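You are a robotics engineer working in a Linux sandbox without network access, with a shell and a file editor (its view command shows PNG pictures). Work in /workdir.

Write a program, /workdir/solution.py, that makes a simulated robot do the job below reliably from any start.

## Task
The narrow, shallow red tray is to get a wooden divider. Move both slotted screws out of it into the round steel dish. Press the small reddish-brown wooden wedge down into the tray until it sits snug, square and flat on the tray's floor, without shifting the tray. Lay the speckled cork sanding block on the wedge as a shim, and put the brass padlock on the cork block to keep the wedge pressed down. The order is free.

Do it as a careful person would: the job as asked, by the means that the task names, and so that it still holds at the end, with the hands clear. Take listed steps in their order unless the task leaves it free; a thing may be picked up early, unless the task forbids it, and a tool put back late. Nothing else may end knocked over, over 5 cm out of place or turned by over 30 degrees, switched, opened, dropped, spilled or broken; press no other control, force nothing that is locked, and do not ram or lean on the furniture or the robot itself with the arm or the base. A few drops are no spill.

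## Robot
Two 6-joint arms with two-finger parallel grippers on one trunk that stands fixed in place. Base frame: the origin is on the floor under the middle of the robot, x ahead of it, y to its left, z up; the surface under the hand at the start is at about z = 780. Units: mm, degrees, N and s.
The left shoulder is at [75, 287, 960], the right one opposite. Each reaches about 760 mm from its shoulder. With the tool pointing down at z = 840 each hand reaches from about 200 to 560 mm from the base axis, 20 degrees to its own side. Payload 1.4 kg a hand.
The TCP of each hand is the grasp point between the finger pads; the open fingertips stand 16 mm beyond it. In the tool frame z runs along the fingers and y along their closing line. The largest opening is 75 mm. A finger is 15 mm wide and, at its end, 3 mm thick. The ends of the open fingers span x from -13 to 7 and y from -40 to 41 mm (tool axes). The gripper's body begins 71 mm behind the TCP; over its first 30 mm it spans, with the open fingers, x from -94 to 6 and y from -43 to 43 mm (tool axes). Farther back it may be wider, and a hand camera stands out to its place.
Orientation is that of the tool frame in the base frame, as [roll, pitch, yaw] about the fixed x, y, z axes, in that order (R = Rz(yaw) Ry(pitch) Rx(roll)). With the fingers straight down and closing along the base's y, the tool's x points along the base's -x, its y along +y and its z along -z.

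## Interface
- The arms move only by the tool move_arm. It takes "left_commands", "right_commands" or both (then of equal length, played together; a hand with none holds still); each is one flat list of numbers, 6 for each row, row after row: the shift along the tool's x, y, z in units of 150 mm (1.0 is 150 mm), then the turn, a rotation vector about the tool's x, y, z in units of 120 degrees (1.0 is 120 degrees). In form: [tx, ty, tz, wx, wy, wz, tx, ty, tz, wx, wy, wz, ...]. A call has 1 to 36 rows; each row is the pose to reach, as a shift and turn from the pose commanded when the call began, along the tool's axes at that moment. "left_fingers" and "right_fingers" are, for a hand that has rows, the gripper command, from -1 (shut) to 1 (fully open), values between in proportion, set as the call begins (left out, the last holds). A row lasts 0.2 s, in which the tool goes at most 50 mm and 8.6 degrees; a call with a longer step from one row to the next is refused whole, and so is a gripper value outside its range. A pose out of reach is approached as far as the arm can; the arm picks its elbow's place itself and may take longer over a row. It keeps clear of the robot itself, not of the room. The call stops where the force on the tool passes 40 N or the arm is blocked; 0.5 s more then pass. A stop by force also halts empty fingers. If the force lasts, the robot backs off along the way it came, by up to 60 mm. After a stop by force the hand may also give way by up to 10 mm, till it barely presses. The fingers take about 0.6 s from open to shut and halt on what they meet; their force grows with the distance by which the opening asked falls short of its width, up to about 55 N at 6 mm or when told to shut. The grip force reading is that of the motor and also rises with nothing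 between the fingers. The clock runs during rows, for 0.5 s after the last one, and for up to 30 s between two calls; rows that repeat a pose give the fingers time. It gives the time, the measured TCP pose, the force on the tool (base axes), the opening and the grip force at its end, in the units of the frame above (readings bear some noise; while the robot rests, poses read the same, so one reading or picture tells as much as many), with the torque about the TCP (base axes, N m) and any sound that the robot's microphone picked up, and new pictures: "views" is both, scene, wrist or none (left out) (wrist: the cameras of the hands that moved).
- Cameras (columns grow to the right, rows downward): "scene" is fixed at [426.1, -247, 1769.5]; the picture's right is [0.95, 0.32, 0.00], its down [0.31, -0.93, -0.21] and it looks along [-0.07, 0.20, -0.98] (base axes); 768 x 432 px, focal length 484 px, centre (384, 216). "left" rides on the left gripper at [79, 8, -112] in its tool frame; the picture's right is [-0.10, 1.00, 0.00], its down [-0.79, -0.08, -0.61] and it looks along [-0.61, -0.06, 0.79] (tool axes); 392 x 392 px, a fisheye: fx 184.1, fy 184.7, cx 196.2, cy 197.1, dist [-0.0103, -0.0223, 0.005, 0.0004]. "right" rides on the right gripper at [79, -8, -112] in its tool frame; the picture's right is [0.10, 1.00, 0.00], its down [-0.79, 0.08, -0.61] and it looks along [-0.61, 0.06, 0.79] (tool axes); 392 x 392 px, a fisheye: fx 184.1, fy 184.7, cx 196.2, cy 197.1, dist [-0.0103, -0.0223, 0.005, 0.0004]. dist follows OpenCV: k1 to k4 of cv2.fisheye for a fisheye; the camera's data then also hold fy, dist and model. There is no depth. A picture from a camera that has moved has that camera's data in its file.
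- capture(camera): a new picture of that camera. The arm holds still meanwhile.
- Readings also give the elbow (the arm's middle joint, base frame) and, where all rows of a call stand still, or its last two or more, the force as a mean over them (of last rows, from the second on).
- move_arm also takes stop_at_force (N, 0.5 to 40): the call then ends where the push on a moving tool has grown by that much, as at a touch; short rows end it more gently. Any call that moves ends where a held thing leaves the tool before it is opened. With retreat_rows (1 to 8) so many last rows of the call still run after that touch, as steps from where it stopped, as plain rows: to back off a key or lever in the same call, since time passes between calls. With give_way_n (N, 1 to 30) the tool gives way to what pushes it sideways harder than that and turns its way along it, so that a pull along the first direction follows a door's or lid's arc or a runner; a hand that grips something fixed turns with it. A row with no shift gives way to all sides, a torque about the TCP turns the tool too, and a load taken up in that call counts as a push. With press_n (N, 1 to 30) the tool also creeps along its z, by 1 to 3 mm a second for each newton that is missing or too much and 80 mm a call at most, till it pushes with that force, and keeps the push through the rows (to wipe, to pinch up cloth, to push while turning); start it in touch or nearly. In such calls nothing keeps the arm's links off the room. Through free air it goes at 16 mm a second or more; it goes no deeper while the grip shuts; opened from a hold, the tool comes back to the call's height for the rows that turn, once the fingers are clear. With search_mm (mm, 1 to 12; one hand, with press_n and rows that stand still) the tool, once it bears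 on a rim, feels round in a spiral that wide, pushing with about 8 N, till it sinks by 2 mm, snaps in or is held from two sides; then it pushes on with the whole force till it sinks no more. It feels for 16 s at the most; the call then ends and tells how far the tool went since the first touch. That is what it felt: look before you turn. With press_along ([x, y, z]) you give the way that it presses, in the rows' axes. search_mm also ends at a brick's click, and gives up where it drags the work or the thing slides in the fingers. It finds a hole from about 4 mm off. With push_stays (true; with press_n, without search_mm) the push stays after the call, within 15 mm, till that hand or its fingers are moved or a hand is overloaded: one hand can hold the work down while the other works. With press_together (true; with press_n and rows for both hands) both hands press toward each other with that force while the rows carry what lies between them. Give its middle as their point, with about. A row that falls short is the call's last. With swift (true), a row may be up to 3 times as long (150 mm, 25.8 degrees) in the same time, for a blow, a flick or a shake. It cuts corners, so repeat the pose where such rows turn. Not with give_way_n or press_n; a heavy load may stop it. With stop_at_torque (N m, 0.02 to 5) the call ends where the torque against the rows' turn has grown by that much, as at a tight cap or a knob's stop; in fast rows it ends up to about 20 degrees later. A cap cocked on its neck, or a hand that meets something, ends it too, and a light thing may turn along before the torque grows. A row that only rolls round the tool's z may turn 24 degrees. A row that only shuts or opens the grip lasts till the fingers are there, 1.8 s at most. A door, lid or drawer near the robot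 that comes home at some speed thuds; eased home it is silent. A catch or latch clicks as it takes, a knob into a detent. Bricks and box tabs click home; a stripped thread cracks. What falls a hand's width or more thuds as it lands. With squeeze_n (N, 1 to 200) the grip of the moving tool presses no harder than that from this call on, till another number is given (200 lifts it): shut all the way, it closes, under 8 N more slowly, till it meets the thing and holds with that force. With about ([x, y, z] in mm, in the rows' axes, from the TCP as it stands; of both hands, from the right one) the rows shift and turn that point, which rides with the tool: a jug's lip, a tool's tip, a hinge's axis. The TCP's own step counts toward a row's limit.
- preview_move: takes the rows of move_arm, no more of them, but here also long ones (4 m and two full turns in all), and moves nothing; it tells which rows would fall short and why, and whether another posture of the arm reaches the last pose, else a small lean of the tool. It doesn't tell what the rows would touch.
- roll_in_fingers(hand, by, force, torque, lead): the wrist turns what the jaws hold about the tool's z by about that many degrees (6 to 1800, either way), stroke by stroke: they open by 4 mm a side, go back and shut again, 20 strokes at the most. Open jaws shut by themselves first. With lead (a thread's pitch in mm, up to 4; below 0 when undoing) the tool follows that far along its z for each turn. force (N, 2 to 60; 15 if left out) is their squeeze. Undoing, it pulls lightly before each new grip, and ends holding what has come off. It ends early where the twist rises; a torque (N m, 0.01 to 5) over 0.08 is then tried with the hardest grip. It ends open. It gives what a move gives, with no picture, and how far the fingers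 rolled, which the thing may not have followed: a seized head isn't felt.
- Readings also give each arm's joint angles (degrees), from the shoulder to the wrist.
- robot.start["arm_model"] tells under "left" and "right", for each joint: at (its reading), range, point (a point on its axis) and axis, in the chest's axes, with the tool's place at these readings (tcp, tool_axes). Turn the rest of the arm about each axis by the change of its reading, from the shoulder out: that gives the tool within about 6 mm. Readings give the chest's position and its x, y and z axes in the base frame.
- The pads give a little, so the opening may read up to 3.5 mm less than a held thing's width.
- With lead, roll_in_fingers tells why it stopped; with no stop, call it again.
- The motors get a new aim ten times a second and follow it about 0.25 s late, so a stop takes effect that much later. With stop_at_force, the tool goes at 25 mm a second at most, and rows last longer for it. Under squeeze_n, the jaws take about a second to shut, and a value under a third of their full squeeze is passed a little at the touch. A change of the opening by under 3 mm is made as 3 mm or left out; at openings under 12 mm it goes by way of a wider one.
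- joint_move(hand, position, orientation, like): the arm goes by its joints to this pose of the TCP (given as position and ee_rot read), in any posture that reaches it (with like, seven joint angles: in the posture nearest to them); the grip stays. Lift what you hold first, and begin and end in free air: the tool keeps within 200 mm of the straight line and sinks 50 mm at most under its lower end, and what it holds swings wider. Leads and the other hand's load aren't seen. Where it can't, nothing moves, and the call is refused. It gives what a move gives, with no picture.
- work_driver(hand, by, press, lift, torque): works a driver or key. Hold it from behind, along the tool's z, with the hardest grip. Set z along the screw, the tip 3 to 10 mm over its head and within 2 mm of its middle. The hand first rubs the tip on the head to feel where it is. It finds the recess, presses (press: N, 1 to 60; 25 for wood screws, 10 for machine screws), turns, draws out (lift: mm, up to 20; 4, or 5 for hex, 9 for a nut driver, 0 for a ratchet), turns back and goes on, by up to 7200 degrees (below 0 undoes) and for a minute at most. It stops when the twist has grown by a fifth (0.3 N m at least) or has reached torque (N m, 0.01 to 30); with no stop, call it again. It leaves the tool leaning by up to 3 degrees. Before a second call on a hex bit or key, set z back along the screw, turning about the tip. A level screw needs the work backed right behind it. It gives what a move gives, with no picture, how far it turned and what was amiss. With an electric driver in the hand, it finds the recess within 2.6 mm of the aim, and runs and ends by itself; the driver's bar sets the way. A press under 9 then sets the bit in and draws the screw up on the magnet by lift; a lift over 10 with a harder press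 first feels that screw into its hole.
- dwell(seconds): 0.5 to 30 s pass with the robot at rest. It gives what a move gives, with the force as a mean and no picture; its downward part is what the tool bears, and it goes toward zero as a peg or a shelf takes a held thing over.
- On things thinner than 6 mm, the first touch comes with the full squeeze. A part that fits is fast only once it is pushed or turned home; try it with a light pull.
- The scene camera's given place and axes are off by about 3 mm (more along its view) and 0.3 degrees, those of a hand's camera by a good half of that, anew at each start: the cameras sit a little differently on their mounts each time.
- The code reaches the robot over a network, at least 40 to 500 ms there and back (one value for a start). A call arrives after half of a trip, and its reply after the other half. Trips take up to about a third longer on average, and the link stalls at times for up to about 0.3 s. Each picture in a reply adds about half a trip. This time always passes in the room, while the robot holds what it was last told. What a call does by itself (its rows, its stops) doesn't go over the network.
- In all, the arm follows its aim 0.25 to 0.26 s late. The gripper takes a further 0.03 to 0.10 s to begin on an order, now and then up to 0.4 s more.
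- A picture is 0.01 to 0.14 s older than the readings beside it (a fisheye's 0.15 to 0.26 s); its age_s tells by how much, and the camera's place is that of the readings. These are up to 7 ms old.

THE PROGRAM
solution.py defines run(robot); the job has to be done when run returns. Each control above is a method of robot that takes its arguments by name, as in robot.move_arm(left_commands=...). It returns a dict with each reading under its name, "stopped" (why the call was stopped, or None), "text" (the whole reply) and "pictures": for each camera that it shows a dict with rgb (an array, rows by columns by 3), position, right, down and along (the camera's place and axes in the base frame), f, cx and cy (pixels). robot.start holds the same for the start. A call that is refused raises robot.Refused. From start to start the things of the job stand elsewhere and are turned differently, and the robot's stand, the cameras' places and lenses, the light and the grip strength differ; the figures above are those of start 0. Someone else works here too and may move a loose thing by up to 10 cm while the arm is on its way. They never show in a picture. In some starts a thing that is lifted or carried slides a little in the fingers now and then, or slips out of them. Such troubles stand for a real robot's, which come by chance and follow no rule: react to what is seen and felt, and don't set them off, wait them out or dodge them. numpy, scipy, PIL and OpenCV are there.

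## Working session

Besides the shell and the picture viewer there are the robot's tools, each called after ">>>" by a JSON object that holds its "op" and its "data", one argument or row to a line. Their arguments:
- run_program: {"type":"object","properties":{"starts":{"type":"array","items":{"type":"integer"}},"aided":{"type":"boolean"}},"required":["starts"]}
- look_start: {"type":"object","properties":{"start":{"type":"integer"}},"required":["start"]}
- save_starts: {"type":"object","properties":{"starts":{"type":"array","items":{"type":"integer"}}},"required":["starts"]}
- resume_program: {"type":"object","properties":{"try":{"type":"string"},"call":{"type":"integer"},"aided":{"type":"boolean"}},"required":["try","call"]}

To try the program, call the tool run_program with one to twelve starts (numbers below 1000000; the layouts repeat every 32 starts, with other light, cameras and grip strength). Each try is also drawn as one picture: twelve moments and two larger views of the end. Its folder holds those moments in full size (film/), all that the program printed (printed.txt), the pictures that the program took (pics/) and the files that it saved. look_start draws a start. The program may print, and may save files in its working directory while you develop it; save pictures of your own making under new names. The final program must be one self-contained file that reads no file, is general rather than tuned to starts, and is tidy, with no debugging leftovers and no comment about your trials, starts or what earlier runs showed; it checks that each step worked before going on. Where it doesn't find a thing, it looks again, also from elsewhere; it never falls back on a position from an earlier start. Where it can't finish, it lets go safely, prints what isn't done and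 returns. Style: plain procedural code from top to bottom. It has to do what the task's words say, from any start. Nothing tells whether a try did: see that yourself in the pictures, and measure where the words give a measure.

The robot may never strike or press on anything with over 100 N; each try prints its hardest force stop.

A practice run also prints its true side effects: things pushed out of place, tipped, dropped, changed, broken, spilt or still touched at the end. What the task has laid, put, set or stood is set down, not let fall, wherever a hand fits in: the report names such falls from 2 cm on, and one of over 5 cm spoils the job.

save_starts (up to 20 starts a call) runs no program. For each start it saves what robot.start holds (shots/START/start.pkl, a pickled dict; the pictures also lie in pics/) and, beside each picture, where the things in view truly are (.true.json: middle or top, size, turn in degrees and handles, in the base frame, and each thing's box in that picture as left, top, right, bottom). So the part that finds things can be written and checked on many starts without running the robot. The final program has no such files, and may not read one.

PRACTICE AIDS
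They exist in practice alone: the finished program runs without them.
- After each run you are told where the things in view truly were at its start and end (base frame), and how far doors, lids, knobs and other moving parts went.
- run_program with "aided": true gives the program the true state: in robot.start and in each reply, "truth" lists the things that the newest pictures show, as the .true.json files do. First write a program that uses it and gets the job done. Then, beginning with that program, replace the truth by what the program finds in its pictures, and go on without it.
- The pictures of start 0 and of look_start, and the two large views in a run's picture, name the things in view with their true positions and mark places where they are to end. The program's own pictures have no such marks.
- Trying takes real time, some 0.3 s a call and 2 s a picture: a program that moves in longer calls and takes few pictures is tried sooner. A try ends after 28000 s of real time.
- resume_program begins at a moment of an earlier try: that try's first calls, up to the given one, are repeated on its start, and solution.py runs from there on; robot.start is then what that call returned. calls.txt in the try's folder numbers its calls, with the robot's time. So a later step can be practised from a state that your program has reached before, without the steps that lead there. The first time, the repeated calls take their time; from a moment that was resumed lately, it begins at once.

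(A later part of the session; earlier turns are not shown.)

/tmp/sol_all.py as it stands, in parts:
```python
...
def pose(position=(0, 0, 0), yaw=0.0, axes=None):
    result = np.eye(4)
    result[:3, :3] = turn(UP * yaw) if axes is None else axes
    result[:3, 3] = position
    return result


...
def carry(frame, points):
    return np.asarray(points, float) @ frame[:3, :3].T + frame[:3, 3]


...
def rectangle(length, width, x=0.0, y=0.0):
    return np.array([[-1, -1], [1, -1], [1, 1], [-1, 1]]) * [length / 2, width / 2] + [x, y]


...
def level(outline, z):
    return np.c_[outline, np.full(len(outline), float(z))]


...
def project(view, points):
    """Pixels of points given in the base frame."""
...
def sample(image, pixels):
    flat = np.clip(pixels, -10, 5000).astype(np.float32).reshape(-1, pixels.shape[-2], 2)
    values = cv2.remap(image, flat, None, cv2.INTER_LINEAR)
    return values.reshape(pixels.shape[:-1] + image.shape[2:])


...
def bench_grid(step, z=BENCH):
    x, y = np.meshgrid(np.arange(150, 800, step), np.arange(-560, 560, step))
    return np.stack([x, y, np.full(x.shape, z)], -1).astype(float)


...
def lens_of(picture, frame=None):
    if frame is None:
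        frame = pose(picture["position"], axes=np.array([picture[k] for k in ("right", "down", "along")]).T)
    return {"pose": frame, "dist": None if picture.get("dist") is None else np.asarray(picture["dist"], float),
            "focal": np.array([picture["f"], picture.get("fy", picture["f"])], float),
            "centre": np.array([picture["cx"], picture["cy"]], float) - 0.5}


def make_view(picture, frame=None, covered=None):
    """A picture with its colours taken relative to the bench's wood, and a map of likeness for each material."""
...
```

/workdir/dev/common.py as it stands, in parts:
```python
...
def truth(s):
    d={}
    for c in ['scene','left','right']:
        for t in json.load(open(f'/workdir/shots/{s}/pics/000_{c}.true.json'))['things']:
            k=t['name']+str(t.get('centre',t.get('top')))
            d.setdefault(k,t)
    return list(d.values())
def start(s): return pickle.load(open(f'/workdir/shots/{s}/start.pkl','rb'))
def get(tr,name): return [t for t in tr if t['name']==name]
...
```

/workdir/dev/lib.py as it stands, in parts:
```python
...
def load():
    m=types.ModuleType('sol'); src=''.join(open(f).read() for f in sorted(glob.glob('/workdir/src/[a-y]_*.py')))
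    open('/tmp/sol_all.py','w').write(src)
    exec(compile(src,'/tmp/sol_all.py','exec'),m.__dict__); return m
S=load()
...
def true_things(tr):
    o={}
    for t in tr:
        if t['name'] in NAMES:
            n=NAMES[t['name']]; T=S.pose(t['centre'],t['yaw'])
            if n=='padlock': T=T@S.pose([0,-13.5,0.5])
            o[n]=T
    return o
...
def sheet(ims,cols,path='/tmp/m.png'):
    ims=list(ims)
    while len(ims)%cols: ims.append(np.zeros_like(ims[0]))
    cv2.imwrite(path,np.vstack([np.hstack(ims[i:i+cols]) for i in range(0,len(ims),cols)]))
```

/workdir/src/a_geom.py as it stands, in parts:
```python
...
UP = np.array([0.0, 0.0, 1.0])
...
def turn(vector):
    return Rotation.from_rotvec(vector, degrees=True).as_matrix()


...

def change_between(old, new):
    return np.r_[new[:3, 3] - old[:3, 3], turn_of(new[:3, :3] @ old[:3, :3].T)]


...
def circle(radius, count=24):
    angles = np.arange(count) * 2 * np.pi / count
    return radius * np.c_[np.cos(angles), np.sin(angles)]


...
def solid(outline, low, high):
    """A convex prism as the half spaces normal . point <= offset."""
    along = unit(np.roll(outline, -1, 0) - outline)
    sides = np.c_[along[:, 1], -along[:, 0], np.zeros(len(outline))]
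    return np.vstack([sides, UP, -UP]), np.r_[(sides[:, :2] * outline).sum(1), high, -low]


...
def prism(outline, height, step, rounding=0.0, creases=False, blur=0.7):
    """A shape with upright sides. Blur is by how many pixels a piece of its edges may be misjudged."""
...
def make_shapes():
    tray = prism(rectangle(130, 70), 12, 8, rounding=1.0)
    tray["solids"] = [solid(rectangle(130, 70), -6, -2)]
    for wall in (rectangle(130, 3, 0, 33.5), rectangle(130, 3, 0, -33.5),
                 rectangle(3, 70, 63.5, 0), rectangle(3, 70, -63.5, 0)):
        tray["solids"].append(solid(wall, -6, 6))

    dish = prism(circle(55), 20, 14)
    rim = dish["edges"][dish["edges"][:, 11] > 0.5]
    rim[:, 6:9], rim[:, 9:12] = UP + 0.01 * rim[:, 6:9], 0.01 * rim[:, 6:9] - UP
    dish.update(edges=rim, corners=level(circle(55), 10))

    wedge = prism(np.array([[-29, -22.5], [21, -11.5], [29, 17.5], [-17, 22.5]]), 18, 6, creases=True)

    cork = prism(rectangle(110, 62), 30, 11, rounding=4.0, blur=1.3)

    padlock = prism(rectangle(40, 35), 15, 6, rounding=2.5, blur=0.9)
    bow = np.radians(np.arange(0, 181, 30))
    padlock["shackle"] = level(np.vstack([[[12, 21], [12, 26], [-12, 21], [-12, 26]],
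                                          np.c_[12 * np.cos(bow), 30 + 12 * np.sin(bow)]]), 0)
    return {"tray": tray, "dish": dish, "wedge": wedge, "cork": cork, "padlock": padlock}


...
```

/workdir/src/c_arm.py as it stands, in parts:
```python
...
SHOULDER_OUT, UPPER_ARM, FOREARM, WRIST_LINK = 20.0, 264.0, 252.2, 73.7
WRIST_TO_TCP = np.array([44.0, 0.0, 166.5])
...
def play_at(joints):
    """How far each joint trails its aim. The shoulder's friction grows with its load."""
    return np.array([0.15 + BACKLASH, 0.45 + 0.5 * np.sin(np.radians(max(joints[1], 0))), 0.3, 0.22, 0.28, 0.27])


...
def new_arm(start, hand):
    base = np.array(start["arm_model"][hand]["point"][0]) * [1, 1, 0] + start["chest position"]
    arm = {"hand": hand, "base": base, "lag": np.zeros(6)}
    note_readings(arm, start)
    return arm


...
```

```bash
cd /workdir; cat src/c_arm.py src/d_hand.py; cat dev/build.sh dev/lib.py dev/common.py
```

```text
# ---------------------------------------------------------------- the arms

SHOULDER_OUT, UPPER_ARM, FOREARM, WRIST_LINK = 20.0, 264.0, 252.2, 73.7
WRIST_TO_TCP = np.array([44.0, 0.0, 166.5])
BACKLASH = 0.16


def joints_for(arm, frames):
    """Joint angles for tool poses (azimuth, shoulder, elbow, pitch, swing, roll) and the reach to spare."""
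    frames = np.asarray(frames).reshape(-1, 4, 4)
    wrist = frames[:, :3, 3] - frames[:, :3, :3] @ WRIST_TO_TCP - arm["base"]
    azimuth = np.arctan2(wrist[:, 1], wrist[:, 0])
    local = Rotation.from_rotvec(-azimuth[:, None] * UP) * Rotation.from_matrix(frames[:, :3, :3])
    pitch, swing, roll = local.as_euler("YXZ").T
    pitch = pitch % (2 * np.pi)
    out = np.hypot(wrist[:, 0], wrist[:, 1]) - SHOULDER_OUT - WRIST_LINK * np.sin(pitch)
    rise = wrist[:, 2] - WRIST_LINK * np.cos(pitch)
    span = np.hypot(out, rise)
    elbow = np.arccos(np.clip((span ** 2 - UPPER_ARM ** 2 - FOREARM ** 2) / (2 * UPPER_ARM * FOREARM), -1, 1))
    shoulder = np.arctan2(out, rise) - np.arctan2(FOREARM * np.sin(elbow), UPPER_ARM + FOREARM * np.cos(elbow))
    joints = np.degrees(np.c_[azimuth, shoulder, elbow, pitch - shoulder - elbow, swing, roll])
    spare = np.min([UPPER_ARM + FOREARM - span, 3 * (101 - joints[:, 3]), 3 * (joints[:, 3] + 74),
                    2 * (116 - abs(joints[:, 5])), 2 * (155 - joints[:, 2])], 0)
    return joints, spare


def tool_at(arm, joints):
    links = np.radians(np.cumsum(joints[1:4]))
    lengths = np.array([UPPER_ARM, FOREARM, WRIST_LINK])
    wrist = turn(UP * joints[0]) @ [SHOULDER_OUT + lengths @ np.sin(links), 0, lengths @ np.cos(links)]
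    axes = turn(UP * joints[0]) @ Rotation.from_euler("YXZ", [sum(joints[1:4]), *joints[4:]], degrees=True).as_matrix()
    return pose(arm["base"] + wrist + axes @ WRIST_TO_TCP, axes=axes)


def tool_pose(position, heading, lean):
    """Fingers down, the camera behind them as seen along heading, and the tips leaning that way by lean."""
    return pose(position, axes=turn(UP * heading) @ turn([0, 180 - lean, 0]))


def slopes_at(arm, joints):
    """How the tool shifts and turns for a degree of each joint."""
    here = tool_at(arm, joints)
    return np.array([change_between(here, tool_at(arm, joints + 0.01 * one)) for one in np.eye(6)]).T / 0.01


def play_at(joints):
    """How far each joint trails its aim. The shoulder's friction grows with its load."""
    return np.array([0.15 + BACKLASH, 0.45 + 0.5 * np.sin(np.radians(max(joints[1], 0))), 0.3, 0.22, 0.28, 0.27])


def note_readings(arm, reply, turned_at=None):
    """Takes the joints from a reply. The first joint's link trails its motor by the backlash."""
    hand = arm["hand"]
    axes = Rotation.from_euler("xyz", reply[hand + "_ee_rot"], degrees=True).as_matrix()
    joints = joints_for(arm, pose(reply[hand + "_position"], axes=axes))[0][0]
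    link = arm.get("joints", joints)[0] if turned_at is None else turned_at
    joints[0] = np.clip(link, joints[0] - BACKLASH, joints[0] + BACKLASH)
    arm.update(joints=joints, read=tool_at(arm, joints), gap=reply[hand + "_finger_gap"],
               force=np.array(reply.get(hand + "_mean force", reply[hand + "_wrist_force"])))


def new_arm(start, hand):
    base = np.array(start["arm_model"][hand]["point"][0]) * [1, 1, 0] + start["chest position"]
    arm = {"hand": hand, "base": base, "lag": np.zeros(6)}
    note_readings(arm, start)
    return arm


def send(robot, arm, aims, hold=2, fingers=None, **options):
    """Plays joint aims as rows, and keeps track of how far each joint's aim is ahead of it."""
    hand = arm["hand"]
    path = [arm["joints"] + arm["lag"]]
    for aim in aims:
        step = change_between(tool_at(arm, path[-1]), tool_at(arm, aim))
        parts = int(max(np.linalg.norm(step[:3]) / 40, np.linalg.norm(step[3:]) / 7)) + 1
        path += list(np.linspace(path[-1], aim, parts + 1)[1:])
    path += [path[-1]] * hold
    if fingers is not None:
        options[hand + "_fingers"] = float(np.clip(fingers / 37.5 - 1, -1, 1))
    done, reply = 0, {"stopped": None}
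    while done < len(path) - 1 and not reply["stopped"]:
        origin, rows = np.linalg.inv(tool_at(arm, path[done])), []
        for aim in path[done + 1:done + 33]:
            local = origin @ tool_at(arm, aim)
            rows += [*(local[:3, 3] / 150), *(turn_of(local[:3, :3]) / 120)]
        done += len(rows) // 6
        reply = robot.move_arm(**{hand + "_commands": [float(value) for value in rows]},
                               **{**options, "views": options.get("views", "none") if done == len(path) - 1 else "none"})
    far = [aim[0] for aim in path[1:] if abs(aim[0] - path[-1][0]) > 1]
    note_readings(arm, reply, far[-1] if far and not reply["stopped"] else None)
    arm["lag"] = np.zeros(6) if reply["stopped"] else path[-1] - arm["joints"]
    return reply


def follow(robot, arm, frames, **options):
    """Takes the tool's reading through these poses, aiming each joint ahead by what its friction holds back."""
    path = joints_for(arm, frames)[0]
    now, way, aims = arm["joints"], np.zeros(6), []
    for joints in path:
        moving = abs(joints - now) > 0.06
        way, now = np.where(moving, np.sign(joints - now), way), np.where(moving, joints, now)
        aims.append(now + way * play_at(joints))
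    before = arm["joints"]
    reply = send(robot, arm, aims, **options)
    if not reply["stopped"]:
        # What the joints that slid trail beyond their friction is a drift of the aim, mostly a shift.
        slid = (way != 0) & ((abs(arm["joints"] - before) > 0.2) | (np.ptp(path, axis=0) > 1))
        to_joints = np.linalg.inv(slopes_at(arm, arm["joints"]))
        drift = to_joints @ np.diag([1.2, 1.2, 1.2, 0.1, 0.1, 0.1]) ** 2 @ to_joints.T
        beyond = (arm["lag"] - way * play_at(arm["joints"]))[slid]
        arm["lag"] -= drift[:, slid] @ np.linalg.solve(drift[np.ix_(slid, slid)] + 0.2 ** 2 * np.eye(slid.sum()), beyond)
    return reply


# ---------------------------------------------------------------- the hands' cameras

# Sections of a finger in the tool frame: z, x of its back edge, thickness.
FINGER = np.array([[16, -4.5, 3.2], [14, -5.6, 4.0], [10, -9.5, 4.5], [6, -12.7, 5.3], [2.5, -16.2, 5.9],
                   [-2.5, -19.5, 6.8], [-7, -22.1, 7.5], [-11, -24.7, 8.7], [-15, -26.9, 10.2], [-19.5, -29.9, 12.2],
                   [-24, -33.1, 14.0], [-28, -35.4, 15.8], [-36, -40, 19.1], [-44, -44.6, 22.5], [-56, -52, 26], [-71, -60, 27]])
FINGER_FRONT = 5.0


def finger_corners(gap, side):
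    """For each section of one finger its corners: inner back, inner front, outer front, outer back."""
    z, back, thick = FINGER.T
    front, inner = np.full(len(z), FINGER_FRONT), np.full(len(z), gap / 2)
    return np.stack([np.c_[x, side * y, z] for x, y in
                     ((back, inner), (front, inner), (front, inner + thick), (back, inner + 0.3 * thick))], 1)


def open_fingers():
    edges = []
    for side in (1, -1):
        corners = finger_corners(75, side)
        for line in (corners[:12, 0], corners[:14, 2]):
            for start, end in zip(line, line[1:]):
                edges += edge_pieces(start, end, [1, 0, 0], [-1, 0, 0], False, 100, 0)
    return {"edges": np.array(edges), "corners": np.zeros((1, 3)), "solids": [], "rounding": 0.0, "blur": 0.5}


SHAPES["fingers"] = open_fingers()


def camera_mount(picture, tool):
    """Where the camera sits on the tool, from the outline of the open fingers in its picture."""
    view = fit(make_view(picture), {"fingers": tool}, ["fingers"], spread([2, 2, 2, 0.2, 0.2, 0.2], np.zeros(6)),
               reaches=(4,) + FINE)["view"]
    return np.linalg.inv(tool) @ view["pose"]


def hand_view(picture, tool, mount, gap):
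    """The view of a hand's camera, with the hand's own parts masked."""
    lens = lens_of(picture, mount)
    covered = np.zeros(np.shape(picture["rgb"])[:2], np.uint8)
    for side in (1, -1):
        pixels = project(lens, finger_corners(gap, side))
        for near, far in zip(pixels, pixels[1:]):
            cv2.fillConvexPoly(covered, cv2.convexHull(np.vstack([near, far]).round().astype(np.int32)), 1)
    covered[int(project(lens, [-5, 0, -58])[1]):] = 1
    return make_view(picture, tool @ mount, cv2.dilate(covered, np.ones((3, 3))) > 0)
#!/bin/bash
# usage: build.sh tailfile  -> solution.py = src parts + tail
cd /workdir; cat src/[a-y]_*.py $@ > solution.py; python -m py_compile solution.py && wc -l solution.py
import sys,glob,types,json,pickle,numpy as np,cv2
np.set_printoptions(precision=2,suppress=True,linewidth=200)
def load():
    m=types.ModuleType('sol'); src=''.join(open(f).read() for f in sorted(glob.glob('/workdir/src/[a-y]_*.py')))
    open('/tmp/sol_all.py','w').write(src)
    exec(compile(src,'/tmp/sol_all.py','exec'),m.__dict__); return m
S=load()
from common import truth,start,get,reading,campose
NAMES={'red screw tray':'tray','steel dish':'dish','wood offcut':'wedge','sanding block':'cork','padlock':'padlock'}
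def true_things(tr):
    o={}
    for t in tr:
        if t['name'] in NAMES:
            n=NAMES[t['name']]; T=S.pose(t['centre'],t['yaw'])
            if n=='padlock': T=T@S.pose([0,-13.5,0.5])
            o[n]=T
    return o
def draw(view,things,k=3,col=(0,255,0),im=None):
    if im is None: im=cv2.resize(view['rgb'][:,:,::-1].astype(np.uint8),None,fx=k,fy=k,interpolation=cv2.INTER_CUBIC)
    for n,T in things.items():
        if n not in S.SHAPES or T is None: continue
        P,px,half,nr,ol=S.seen_edges(view,n,T,{a:b for a,b in things.items() if a in S.SHAPES and b is not None})
        for p,h in zip(px,half):
            a=((p-.7*h+.5)*k-.5)*16; b=((p+.7*h+.5)*k-.5)*16
            if abs(a).max()<1e6: cv2.line(im,tuple(int(v) for v in a),tuple(int(v) for v in b),col,1,cv2.LINE_AA,4)
        if n=='padlock':
            for p in S.project(view,S.carry(T,S.SHAPES[n]['shackle'])):
                if abs(p).max()<1e4: cv2.circle(im,tuple(int(v) for v in (p+.5)*k),1,col,-1)
    return im
def sheet(ims,cols,path='/tmp/m.png'):
    ims=list(ims)
    while len(ims)%cols: ims.append(np.zeros_like(ims[0]))
    cv2.imwrite(path,np.vstack([np.hstack(ims[i:i+cols]) for i in range(0,len(ims),cols)]))
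import json,pickle,numpy as np,cv2
def truth(s):
    d={}
    for c in ['scene','left','right']:
        for t in json.load(open(f'/workdir/shots/{s}/pics/000_{c}.true.json'))['things']:
            k=t['name']+str(t.get('centre',t.get('top')))
            d.setdefault(k,t)
    return list(d.values())
def start(s): return pickle.load(open(f'/workdir/shots/{s}/start.pkl','rb'))
def get(tr,name): return [t for t in tr if t['name']==name]
def project(cam,P):
    P=np.asarray(P,float)-np.asarray(cam['position'])
    x=P@np.asarray(cam['right']); y=P@np.asarray(cam['down']); z=P@np.asarray(cam['along'])
    if 'dist' in cam:
        r=np.hypot(x,y)+1e-9; th=np.arctan2(r,z); k=cam['dist']; t2=th*th
        d=th*(1+t2*(k[0]+t2*(k[1]+t2*(k[2]+t2*k[3]))))
        return np.stack([cam['f']*d*x/r+cam['cx'],cam['fy']*d*y/r+cam['cy']],-1)
    return np.stack([cam['f']*x/z+cam['cx'],cam['f']*y/z+cam['cy']],-1)
def rect(cam,c,yaw,z,hw,hh,res,interp=cv2.INTER_CUBIC):
    u,v=np.meshgrid(np.arange(-hw,hw,res),np.arange(hh,-hh,-res))
    a=np.radians(yaw)
    P=np.stack([c[0]+u*np.cos(a)-v*np.sin(a),c[1]+u*np.sin(a)+v*np.cos(a),u*0+z],-1)
    uv=project(cam,P).astype(np.float32)
    return cv2.remap(cam['rgb'],uv[...,0],uv[...,1],interp)
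from scipy.spatial.transform import Rotation as Rot
def pose(R,p):
    T=np.eye(4); T[:3,:3]=R; T[:3,3]=p; return T
def reading(r,h):
    return pose(Rot.from_euler('xyz',r[h+'_ee_rot'],degrees=True).as_matrix(),r[h+'_position'])
def campose(c): return pose(np.array([c['right'],c['down'],c['along']]).T,c['position'])
```

```bash
cd /workdir; cat dev/t_scene.py dev/t_model2.py dev/x_pos.py dev/t_pos.py; cat shots/0/pics/000_scene.true.json | head -150
```

```text
from lib import *
import time
for s in range(32):
    t0=time.time()
    st=start(s); tt=true_things(truth(s)); v=S.make_view(st['pictures']['scene'])
    found={}; o=f'{s:2d}'
    for n in ['tray','dish','cork','wedge','padlock']:
        sc,T=S.search(v,n,found)
        if T is None: o+=f' | {n} none'; continue
        found[n]=T; d=T[:3,3]-tt[n][:3,3]; dy=S.wrap(S.yaw_of(T)-S.yaw_of(tt[n]),S.YAW_RANGE[n])
        o+=f' | {n[:3]} {sc:.2f} {d[0]:5.1f} {d[1]:5.1f} {dy:5.1f}'
    print(o,f'{time.time()-t0:.1f}s')
from lib import *
from scipy.optimize import minimize
OUT=pickle.load(open('err.pkl','rb'))
def jac(a,q):
    T=S.tool_at(a,q); return np.array([S.change_between(T,S.tool_at(a,q+0.01*d))/0.01 for d in np.eye(6)]).T
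Z=np.zeros((3,3));I=np.eye(3)
def feats(a,q,T,side):
    J=jac(a,q); R=T[:3,:3]
    F={'q1':J[:,:1],'q23':J[:,1:3],'q4':J[:,3:4],'q5':J[:,4:5],'q6':J[:,5:],'toolxy':np.vstack([R,Z])[:,:2],'toolz':np.vstack([R,Z])[:,2:],'toolrot':np.vstack([Z,R]),'back':(J*side)[:,1:]}
    l=np.radians(np.cumsum(q[1:4])); 
    t4=0.35*np.sin(l[2]); t3=t4+np.sin(l[1]); t2=t3+1.4*np.sin(l[0])
    F['sag']=np.c_[J[:,1]*t2/2,J[:,2]*t3,J[:,3]*t4*3]
    P=T[:3,3]-a['base']; F['basex']=np.vstack([I,Z])[:,:1];F['baseyz']=np.vstack([I,Z])[:,1:]; F['baserot']=np.array([np.r_[np.radians(np.cross(e,P)),e] for e in I]).T
    Rz=S.turn(S.UP*q[0]); F['links']=np.vstack([Rz@np.array([np.sin(l),0*l,np.cos(l)]),Z])
    F['azxy']=np.vstack([Rz,Z])[:,:2]; F['azrot']=np.vstack([Z,Rz])
    return F,J[:,0]*side[0]*-0.16
D=[]
for s in [1,3,12,20,24,30]:
    st=start(s)
    for h in ('right','left'):
        a=S.new_arm(st,h); qp=S.joints_for(a,a['read'])[0][0]; side=np.zeros(6); L=[]; ql=qp
        for ss,hh,tag,q,T,ch,C,lag in OUT:
            if (ss,hh)!=(s,h): continue
            side=np.clip(side+(q-qp)/0.16,-1,1); qp=q
            if ch is None: continue
            F,b=feats(a,q,T,side); L.append((F,ch-b,C,np.linalg.norm((q-ql)*[1,1,.7,.5,.7,.5]),tag)); ql=q
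        D.append((s,h,L))
keys=list(F)
def run(x,keys,show=False):
    p=np.exp(x); nll=0
    for s,h,L in D:
        sd=np.r_[np.concatenate([np.full(L[0][0][k].shape[1],v) for k,v in zip(keys,p)]),np.zeros(6)]
        P=np.diag(sd**2); m=np.zeros(len(sd))
        for F,y,C,d,tag in L:
            P[-6:,-6:]+=np.diag(np.repeat(p[-4:-2],3)**2)*d/50
            A=np.hstack([F[k] for k in keys]+[np.eye(6)]); Sg=A@P@A.T+C*.5+np.diag(np.repeat(p[-2:],3)**2); r=y-A@m; Si=np.linalg.inv(Sg)
            nll+=.5*(r@Si@r+np.linalg.slogdet(Sg)[1]); K=P@A.T@Si; m=m+K@r; P=P-K@A@P
            if show and d>20: print(s,h,tag[:5],np.round(r,1),np.round(np.sqrt(np.diag(Sg)),1))
        if show: print('   m',np.round(m[:-6],1))
    return nll
for ks in (keys,['q1','q23','q4','q5','q6','toolxy','toolz','basex','baseyz'],['q1','q23','q4','q5','q6','toolxy','toolz','toolrot','basex','baseyz','baserot']):
    o=minimize(run,np.r_[np.zeros(len(ks)),0,-1,-1,-2],args=(ks,),method='L-BFGS-B',bounds=[(-4,3)]*(len(ks)+4),options=dict(maxiter=40))
    print(round(o.fun,1),dict(zip(ks+['walkp','walkr','np','nr'],np.exp(o.x).round(2).tolist())))
run(o.x,ks,True)

import pickle
def run(robot):
    st=robot.start; LOG=[]; rng=np.random.default_rng(int(abs(st['left_position'][0])*10))
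    for h,sy in (('left',1),('right',-1)):
        a=new_arm(st,h)
        def go(G,tag,**kw):
            q0=a['joints']; q1=joints_for(a,G)[0][0]; d=change_between(a['read'],G)
            n=max(2,int(np.linalg.norm(d[:3])/(25 if tag=='go' else 6))+1)
            fr=[tool_at(a,q) for q in np.linspace(q0,q1,n+1)[1:]] if tag=='go' else [nudged(a['read'],d*i/n) for i in range(1,n+1)]
            r=follow(robot,a,fr,**kw); r.pop('truth',None)
            LOG.append(dict(hand=h,tag=tag,goal=G,read=a['read'],q=a['joints'],q0=q0,q1=q1,lag=a['lag'].copy(),r=r))
            return change_between(G,a['read'])
        for rad,lean in ((300,0),(400,5),(470,15),(520,25),(560,35),(600,42),(620,42),(440,10)):
            az=-sy*rng.uniform(5,25); p=a['base']*[1,1,0]+[rad*np.cos(np.radians(az)),rad*np.sin(np.radians(az)),860]; hd=az+rng.uniform(-20,20)
            go(tool_pose(p+40*UP,hd,lean),'go')
            go(tool_pose(p+14*UP+np.r_[rng.normal(0,3,2),0],hd,lean),'down1')
            p=p+np.r_[rng.normal(0,1,2),0]
            go(tool_pose(p+14*UP,hd,lean),'fix1')
            G=tool_pose(p,hd,lean); go(G,'down2')
            for k in range(3): go(G,'fix2')
            r=send(robot,a,[],hold=3,fingers=40+20*(len(LOG)%2)); LOG.append(dict(hand=h,tag='still',goal=LOG[-1]['read'],read=a['read'],q=a['joints'],lag=a['lag'].copy(),r=r))
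            go(tool_pose(p+40*UP,hd,lean),'up')
        go(tool_pose([260,440*sy,990],0,10),'go')
    pickle.dump((dict((k,v) for k,v in st.items() if k!='pictures'),LOG),open('log.pkl','wb'))
from lib import *
import collections
run=sys.argv[1]; D=collections.defaultdict(list)
for f in sorted(glob.glob(f'../runs/{run}_*/log.pkl')):
    st,L=pickle.load(open(f,'rb')); k=0
    for e in L:
        m=S.change_between(e['goal'],e['read']); k=k+1 if e['tag']=='fix2' else 0
        D[(e['q'][2]>40,e['tag']+(str(k) if k else ''))].append(m)
        if e['r']['stopped']: print('STOP',f,e['tag'],e['r']['stopped'])
        if len(sys.argv)>2 and f.split('_start')[1].split('/')[0]==sys.argv[2] and e['hand']=='right' and 'q0' in e: print(f"{e['tag']:6s}",np.round(m,1),'want',np.round(e['q1']-e['q0'],1),'got',np.round(e['q']-e['q0'],1),'lag',np.round(e['lag'],1),round(e['q'][2]))
for k in sorted(D): x=np.array(D[k]); print(k,len(x),'mean',np.round(x.mean(0),1),'sd',np.round(x.std(0),1),'max',np.round(abs(x).max(0),1))
{"time_s": 0.0, "things": [{"name": "steel dish", "centre": [474.0, 86.0, 790.0], "size": [110.0, 110.0, 20.0], "yaw": 159.0, "tilt": 0, "foot_top_z": [780.0, 800.0], "box": [429, 148, 482, 198]}, {"name": "wood offcut", "centre": [329.0, -1.0, 789.0], "size": [58.0, 45.0, 18.0], "yaw": 147.0, "tilt": 0, "foot_top_z": [780.0, 798.0], "box": [362, 179, 394, 203]}, {"name": "screw tray", "top": [526.0, -88.0, 784.0], "size": [124.0, 64.0], "yaw": 5.0}, {"name": "sanding block", "centre": [486.0, -318.0, 795.0], "size": [110.0, 62.0, 30.0], "yaw": -129.0, "tilt": 0, "foot_top_z": [780.0, 810.0], "box": [367, 335, 432, 395]}, {"name": "padlock", "centre": [320.0, -90.0, 787.0], "size": [40.0, 62.0, 15.0], "yaw": -148.0, "tilt": 0, "foot_top_z": [780.0, 795.0], "box": [346,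 212, 368, 243]}, {"name": "stay nut", "centre": [454.0, 93.0, 788.0], "size": [20.0, 17.0, 8.0], "yaw": 159.0, "tilt": 0, "foot_top_z": [784.0, 792.0], "box": [443, 163, 451, 173]}, {"name": "stay nut", "centre": [477.0, 65.0, 788.0], "size": [20.0, 17.0, 8.0], "yaw": -176.0, "tilt": 0, "foot_top_z": [784.0, 792.0], "box": [449, 179, 458, 188]}, {"name": "stay nut", "centre": [490.0, 99.0, 788.0], "size": [20.0, 17.0, 8.0], "yaw": -151.0, "tilt": 0, "foot_top_z": [784.0, 792.0], "box": [459, 166, 469, 175]}, {"name": "red screw tray", "centre": [526.0, -88.0, 786.0], "size": [130.0, 70.0, 12.0], "yaw": 5.0, "tilt": 0, "foot_top_z": [780.0, 792.0], "box": [419, 236, 489, 284]}, {"name": "middle bench drawer", "centre": [440.0, 60.0, 650.0], "handles": [[268.0, 60.0, 666.0]], "moves": "slides", "axis": [-1.0, 0.0, 0.0], "now": 0.0, "shut_open": [0.0, 328.0], "box": [353, 152, 369, 193]}, {"name": "hardwood block", "centre": [640.0, -385.0, 805.0], "size": [130.0, 110.0, 50.0], "yaw": -177.0, "tilt": 0, "foot_top_z": [780.0, 830.0], "box": [428, 388, 509, 432]}, {"name": "right bench drawer", "centre": [440.0, -434.0, 650.0], "handles": [[268.0, -433.0, 666.0]], "moves": "slides", "axis": [-1.0, 0.0, 0.0], "now": 0.0, "shut_open": [0.0, 328.0], "box": [276, 353, 295, 403]}]}
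```

View /workdir/start0/pics/000_scene.png

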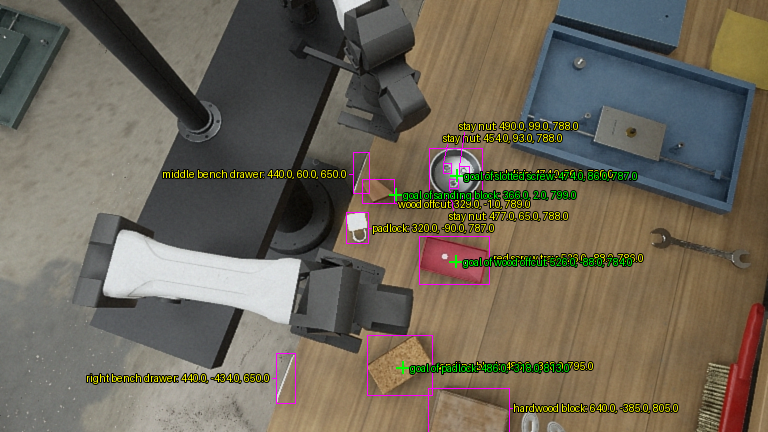

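```bash
cd /workdir/dev; cat > t_screwlook.py <<'E'
from lib import *
ims=[]
for f in sorted(glob.glob('../runs/005_*/log.pkl')):
    st,L=pickle.load(open(f,'rb'))
    if not ims: print([ (e['tag'],e['hand']) if isinstance(e,dict) else type(e) for e in L][:40]); print(L[0].keys() if isinstance(L[0],dict) else [type(x) for x in L[0]])
    break
E
python t_screwlook.py; cat t_err.py | head -40; python - <<'E'
import sys; sys.path.insert(0,'/workdir/dev')
from lib import *
import collections
c=collections.Counter()
for s in range(32):
    for n in set(t['name'] for t in truth(s)): c[n]+=1
print(c)
E
```

```text
from lib import *
OUT=[];RES=[]
for s in [1,3,12,20,24,30]:
    st,L=pickle.load(open(f'../runs/005_start{s}/log.pkl','rb')); ims=[]
    for h in ('right','left'):
        a=S.new_arm(st,h); M=None; last=None
        for e in L:
            if e.get('hand')!=h: continue
            r=e['r']; T=reading(r,h); q=S.joints_for(a,T)[0][0]
            if h not in r.get('pictures',{}): OUT.append((s,h,e['tag'],q,T,None,None,e['lag'])); continue
            p=r['pictures'][h]; tt=true_things(r['truth'])
            if M is None: M=S.camera_mount(p,T)
            v=S.hand_view(p,T,M,r[h+'_finger_gap'])
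            sh={}
            for n in tt:
                sc,d=S.best_shift(v,n,tt[n],tt,20)
                if sc>.5: sh[n]=d
            F=S.fit(v,tt,list(tt),S.spread([8,8,8,3,3,3.],*[.3*S.FLAT for n in tt]),pivot=T[:3,3],shifts=sh,reaches=S.COARSE)
            ch=F['change'][:6]; met=F['met']; v2=F['view']; pl=F['things']
            print(s,h[0],f"{e['tag'][:5]:5s}",'err',np.round(ch,1),'sd',np.round(np.sqrt(np.diag(F['doubt'])[:6]),1),' '.join(f'{n[:3]}{m[0]:.2f}/{m[1]}' for n,m in met.items() if m[1]))
            OUT.append((s,h,e['tag'],q,T,ch,F['doubt'][:6,:6],e['lag']))
            for n in pl:
                P,px,half,nr,ol=S.seen_edges(v2,n,pl[n],pl)
                if len(P)==0: continue
                miss,w,fr=S.edge_offsets(v2,px,half,nr,2.5); sl=np.linalg.norm(S.pixel_slopes(v2,P,nr),axis=1)
                loc=S.carry(np.linalg.inv(pl[n]),P)
                for i in np.flatnonzero((w>.5)&(sl>.7)): RES.append((n,*loc[i],miss[i]/sl[i],ol[i]))
            ims.append(draw(v2,pl,2)[:520])
    sheet(ims[1:3]+ims[4:26:2][:10],3,f'/tmp/e{s}.png')
pickle.dump(OUT,open('err.pkl','wb'))
for n in ['tray','dish','wedge','cork','padlock']:
    R=np.array([r[1:] for r in RES if r[0]==n],float); H=S.SHAPES[n]['height']/2; W=abs(S.SHAPES[n]['outline']).max(0)
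    for nm,m in (('top',R[:,2]>H*.55),('foot',R[:,2]<-H*.55),('upright',abs(R[:,2])<H*.55)):
        for sd,k in (('end',abs(R[:,0])/W[0]>abs(R[:,1])/W[1]),('long',abs(R[:,0])/W[0]<=abs(R[:,1])/W[1])):
            x=R[m&k&(R[:,4]>0),3]
            if len(x): print('RES',n,nm,sd,len(x),np.percentile(x,[25,50,75]))
Counter({'wood offcut': 32, 'padlock': 32, 'steel dish': 32, 'stay nut': 32, 'red screw tray': 32, 'sanding block': 32, 'screw tray': 32, 'middle bench drawer': 30, 'slotted screw': 17, 'right bench drawer': 12, 'hardwood block': 12, 'near latch rod of the blue locker door': 4, 'punch': 3, 'left bench drawer': 2})Traceback (most recent call last):
  File "/workdir/dev/t_screwlook.py", line 5, in <module>
    if not ims: print([ (e['tag'],e['hand']) if isinstance(e,dict) else type(e) for e in L][:40]); print(L[0].keys() if isinstance(L[0],dict) else [type(x) for x in L[0]])
                                  ~^^^^^^^^
KeyError: 'hand'
```

```bash
cd /workdir/dev; cat > t_screwlook.py <<'E'
from lib import *
ims=[]
for f in sorted(glob.glob('../runs/005_*/log.pkl')):
    st,L=pickle.load(open(f,'rb')); k=0
    if not ims: print([e.get('tag') for e in L])
    for e in L:
        h=e.get('hand')
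        if not h or h not in e['r'].get('pictures',{}) or not e['tag'].startswith(('red','steel')): continue
        r=e['r']; p=r['pictures'][h]; v=S.lens_of(p); tt=true_things(r['truth'])
        n='tray' if e['tag'].startswith('red') else 'dish'
        if n not in tt: continue
        c=S.project(v,tt[n][:3,3]).astype(int); c=np.clip(c,70,320)
        k+=1
        if k in (1,3,4,5): ims.append(cv2.resize(p['rgb'][c[1]-55:c[1]+55,c[0]-65:c[0]+65,::-1],None,fx=2.4,fy=2.4,interpolation=cv2.INTER_CUBIC))
sheet(ims[:16],4)
E
python t_screwlook.py
```

```text
['park', 'park', 'scene', 'wood offcut', 'wood offcut', 'wood offcut', 'up', 'sanding block', 'sanding block', 'sanding block', 'up', 'red screw tray', 'red screw tray', 'red screw tray', 'fine', 'fine', 'fine', 'fine', 'fine', 'fine', 'up', 'park', 'padlock', 'padlock', 'padlock', 'up', 'steel dish', 'steel dish', 'steel dish', 'up', 'park']
```

View /tmp/m.png

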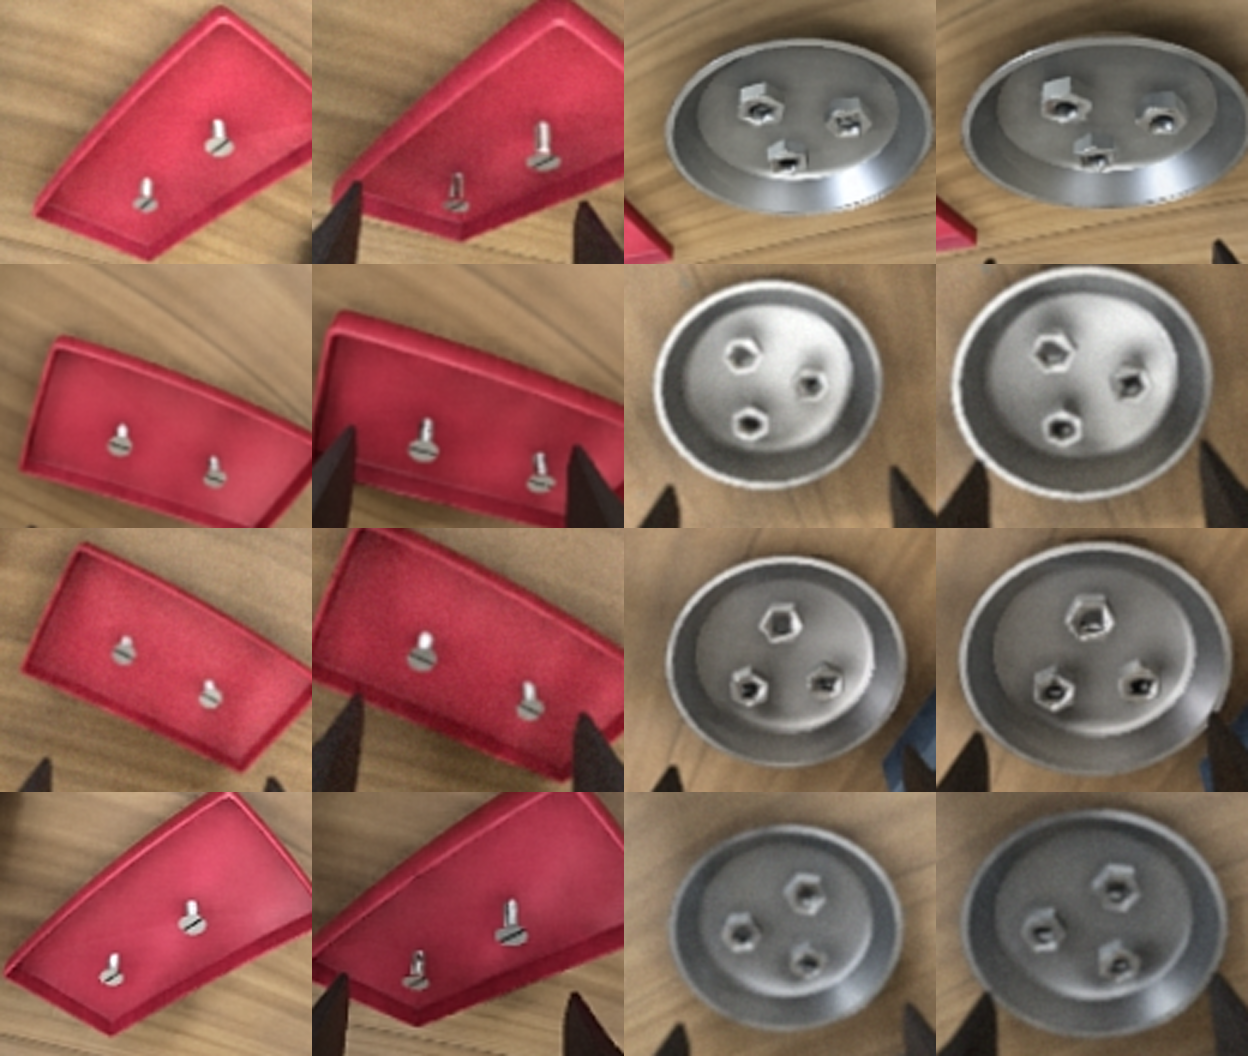

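```bash
cd /workdir/dev; cat > t_clut.py <<'E'
from lib import *
ims=[]
for s in range(32):
    st=start(s); v=S.make_view(st['pictures']['scene']); tr=truth(s); tt=true_things(tr)
    g=S.bench_grid(4)[::-1]; im=S.sample(v['rgb'],S.project(v,g))[:,:,::-1].astype(np.uint8).copy()
    cv2.putText(im,str(s),(2,14),0,.5,(0,255,255),1)
    ims.append(im[15:-25,10:])
    b=get(tr,'hardwood block')
    if b:
        B=S.carry(S.pose(b[0]['centre'],b[0]['yaw']),S.level(S.rectangle(130,110),0))[:,:2].astype(np.float32)
        o=S.rectangle(110,62); o=np.vstack([np.linspace(o[i],o[(i+1)%4],20) for i in range(4)])
        C=S.carry(tt['cork'],S.level(o,0))[:,:2]
        print(s,round(min(-cv2.pointPolygonTest(B,tuple(map(float,p)),True) for p in C)),end='; ')
sheet(ims,8)
E
python t_clut.py
```

```text
0 46; 3 152; 5 113; 7 106; 8 42; 9 157; 10 139; 14 140; 17 69; 20 70; 27 68; 29 123; 
```

View /tmp/m.png

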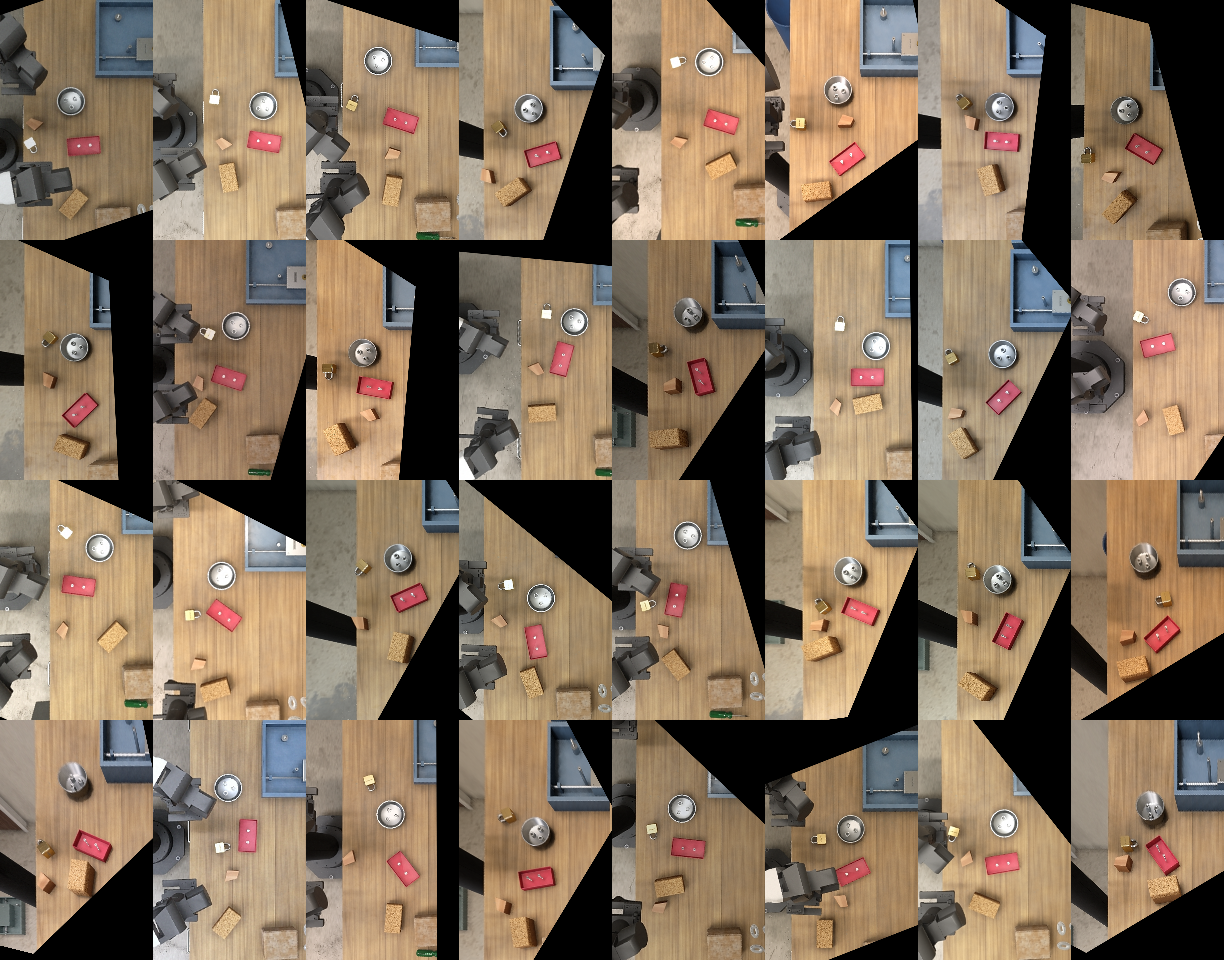

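```bash
cd /workdir; python - <<'E'
import re
p='src/c_arm.py'; s=open(p).read()
old=s[s.index('def tool_at('):s.index('def play_at(')]
new='''def links_at(arm, joints):
    """The tool's pose at these joint angles, each joint's axis, and a point on it."""
    axes, point, spins, points = np.eye(3), arm["base"], [], []
    links = ([SHOULDER_OUT, 0, 0], UP * UPPER_ARM, UP * FOREARM, UP * WRIST_LINK, np.zeros(3), WRIST_TO_TCP)
    for angle, index, link in zip(joints, (2, 1, 1, 1, 0, 2), links):
        spins.append(axes[:, index])
        points.append(point)
        axes = axes @ turn(np.eye(3)[index] * angle)
        point = point + axes @ link
    return pose(point, axes=axes), np.array(spins), np.array(points)


def tool_at(arm, joints):
    return links_at(arm, joints)[0]


def slopes_at(arm, joints):
    """How the tool shifts and turns for a degree of each joint."""
    tool, spins, points = links_at(arm, joints)
    return np.c_[np.radians(np.cross(spins, tool[:3, 3] - points)), spins].T


def tool_pose(position, heading, lean):
    """Fingers down, the camera behind them as seen along heading, and the tips leaning that way by lean."""
    return pose(position, axes=turn(UP * heading) @ turn([0, 180 - lean, 0]))


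'''
open('/tmp/old_c.py','w').write(old)
s=s.replace(old,new)
s=s.replace('''    arm = {"hand": hand, "base": base, "lag": np.zeros(6)}''','''    arm = {"hand": hand, "base": base, "lag": np.zeros(6), "held": None}''')
open(p,'w').write(s)
p='src/a_geom.py'; s=open(p).read()
s=s.replace('''    return Rotation.from_rotvec(vector, degrees=True).as_matrix()''','''    return cv2.Rodrigues(np.radians(np.asarray(vector, float)))[0]''')
s=s.replace('''def change_between(''','''def lifted(frame, height):
    return pose(frame[:3, 3] + UP * height, axes=frame[:3, :3])


def tilt_of(frame):
    return np.degrees(np.arccos(np.clip(frame[2, 2], -1, 1)))


def apart(frame, other):
    """The level distance between two poses."""
    return np.linalg.norm(frame[:2, 3] - other[:2, 3])


def change_between(''')
s=s.replace('''    return {"tray": tray, "dish": dish, "wedge": wedge, "cork": cork, "padlock": padlock}''','''    padlock["solids"].append(solid(rectangle(32, 28, 0, 31), -4, 4))

    screw = prism(circle(5, 6), 13, 6)
    screw["rings"] = [level(circle(radius, 12), z) for radius, z in ((5, 6.5), (2, 3), (2, -6.5))]
    return {"tray": tray, "dish": dish, "wedge": wedge, "cork": cork, "padlock": padlock, "screw": screw}''')
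open(p,'w').write(s)
E
cd dev; python - <<'E'
from lib import *
import time
a=S.new_arm(start(0),'left'); q=np.array([20,30,60,50,10,40.])
ns=dict(S.__dict__); exec(open('/tmp/old_c.py').read(),ns)
print(abs(ns['tool_at'](a,q)-S.tool_at(a,q)).max(),abs(ns['slopes_at'](a,q)-S.slopes_at(a,q)).max())
t=time.time(); [S.slopes_at(a,q) for _ in range(100)]; print((time.time()-t)*10,'ms')
# screw colours
ims=[]
for f in sorted(glob.glob('../runs/005_*/log.pkl')):
    st,L=pickle.load(open(f,'rb')); k=0
    for e in L:
        h=e.get('hand')
        if not h or h not in e['r'].get('pictures',{}) or not e['tag'].startswith('red'): continue
        k+=1
        if k==2: continue
        r=e['r']; p=r['pictures'][h]; v=S.make_view(p); tt=true_things(r['truth'])
        rgb=cv2.GaussianBlur(v['rgb'],(0,0),.7); 
        tr=v['like']['tray']>.9
        wood=(v['like']['tray']<.1)&(v['like']['dish']<.1)&(rgb[...,0]>80)&(v['free']>0)
        b=np.median(rgb[wood],0); t=np.median(rgb[tr],0)
        n=np.cross(b,t); n/=np.linalg.norm(n); g=b/np.array([170,140,108.]); 
        m=(rgb@n)/(rgb@(1/g)/3)/ (g@n)
        print(f[-16:-8],b,t,n,g@n)
        c=S.project(v,tt['tray'][:3,3]).astype(int); c=np.clip(c,70,320)
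        ims.append(cv2.resize(np.clip(m[c[1]-55:c[1]+55,c[0]-65:c[0]+65]*200+40,0,255).astype(np.uint8),None,fx=2.4,fy=2.4,interpolation=cv2.INTER_CUBIC))
sheet(ims,4)
E
```

```text
1.1368683772161603e-13 0.0007652557878654598
0.11587142944335938 ms
5_start1 [193.67 160.18 119.11] [207.49  69.65  86.55] [ 0.25  0.36 -0.9 ] -0.2879883295291876
5_start1 [178.71 147.22 108.75] [172.77  55.    69.53] [ 0.24  0.37 -0.9 ] -0.2617829803613757
_start12 [163.37 133.52  98.9 ] [177.23  58.05  71.24] [ 0.24  0.37 -0.9 ] -0.23683682248347304
_start12 [163.73 134.2   99.83] [152.38  45.04  57.14] [ 0.22  0.4  -0.89] -0.23289331613483402
_start12 [169.22 136.3   97.27] [164.55  50.92  61.78] [ 0.23  0.36 -0.9 ] -0.23442487343489607
_start12 [172.67 139.64 100.44] [158.23  47.66  57.57] [ 0.21  0.39 -0.9 ] -0.23681618404858537
_start12 [156.78 127.07  91.43] [139.35  40.28  48.84] [ 0.2  0.4 -0.9] -0.21236230957215205
_start20 [174.29 142.58 105.66] [189.19  65.48  79.42] [ 0.25  0.36 -0.9 ] -0.2570613690818922
_start20 [159.31 129.64  96.06] [157.42  48.03  60.71] [ 0.23  0.38 -0.9 ] -0.22790374036689115
_start20 [177.77 143.05 104.01] [185.62  60.34  73.1 ] [ 0.24  0.36 -0.9 ] -0.2519796466234754
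_start20 [179.85 144.77 105.52] [182.63  56.77  69.69] [ 0.23  0.37 -0.9 ] -0.25234909367487474
_start20 [169.86 136.67  99.42] [165.9   48.77  60.52] [ 0.21  0.39 -0.9 ] -0.23441427874295837
_start24 [177.47 148.62 115.19] [186.14  65.61  83.71] [ 0.27  0.37 -0.89] -0.27772735792230113
_start24 [149.04 124.35  96.24] [142.74  44.93  59.52] [ 0.25  0.39 -0.89] -0.22702876044323417
_start24 [164.31 136.84 104.33] [160.56  51.2   67.57] [ 0.26  0.37 -0.89] -0.25019983868470325
_start24 [158.1  131.64 100.5 ] [142.72  44.44  58.61] [ 0.25  0.38 -0.89] -0.23827613503103437
_start24 [155.45 129.61  99.16] [129.9   39.62  51.48] [ 0.23  0.4  -0.89] -0.23045414235071024
5_start3 [155.29 132.58 100.89] [172.57  62.56  77.89] [ 0.27  0.36 -0.89] -0.24378789006035095
5_start3 [171.9  146.83 112.13] [184.16  61.68  79.46] [ 0.26  0.38 -0.89] -0.2667475966865866
5_start3 [154.08 123.94  87.43] [151.47  43.75  55.19] [ 0.23  0.36 -0.91] -0.21176843122701441
5_start3 [141.52 113.69  79.84] [135.47  37.66  47.78] [ 0.22  0.36 -0.91] -0.1918770306613058
5_start3 [139.4  111.99  78.67] [121.22  34.78  41.7 ] [ 0.2   0.38 -0.9 ] -0.1851523612253495
_start30 [158.9 123.9  87.2] [174.08  59.88  67.93] [ 0.24  0.33 -0.91] -0.2166964806878051
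_start30 [186.6  145.34 103.12] [198.57  63.37  74.46] [ 0.23  0.35 -0.91] -0.2519617159853349
_start30 [156.6  124.36  87.52] [152.66  45.48  55.63] [ 0.22  0.36 -0.91] -0.21240703968466618
_start30 [174.24 138.7   97.73] [163.45  48.61  59.25] [ 0.22  0.36 -0.91] -0.23600269971393442
_start30 [173.43 138.02  97.18] [151.45  44.91  53.83] [ 0.21  0.37 -0.9 ] -0.2321777027479176<stdin>:22: RuntimeWarning: invalid value encountered in divide
```

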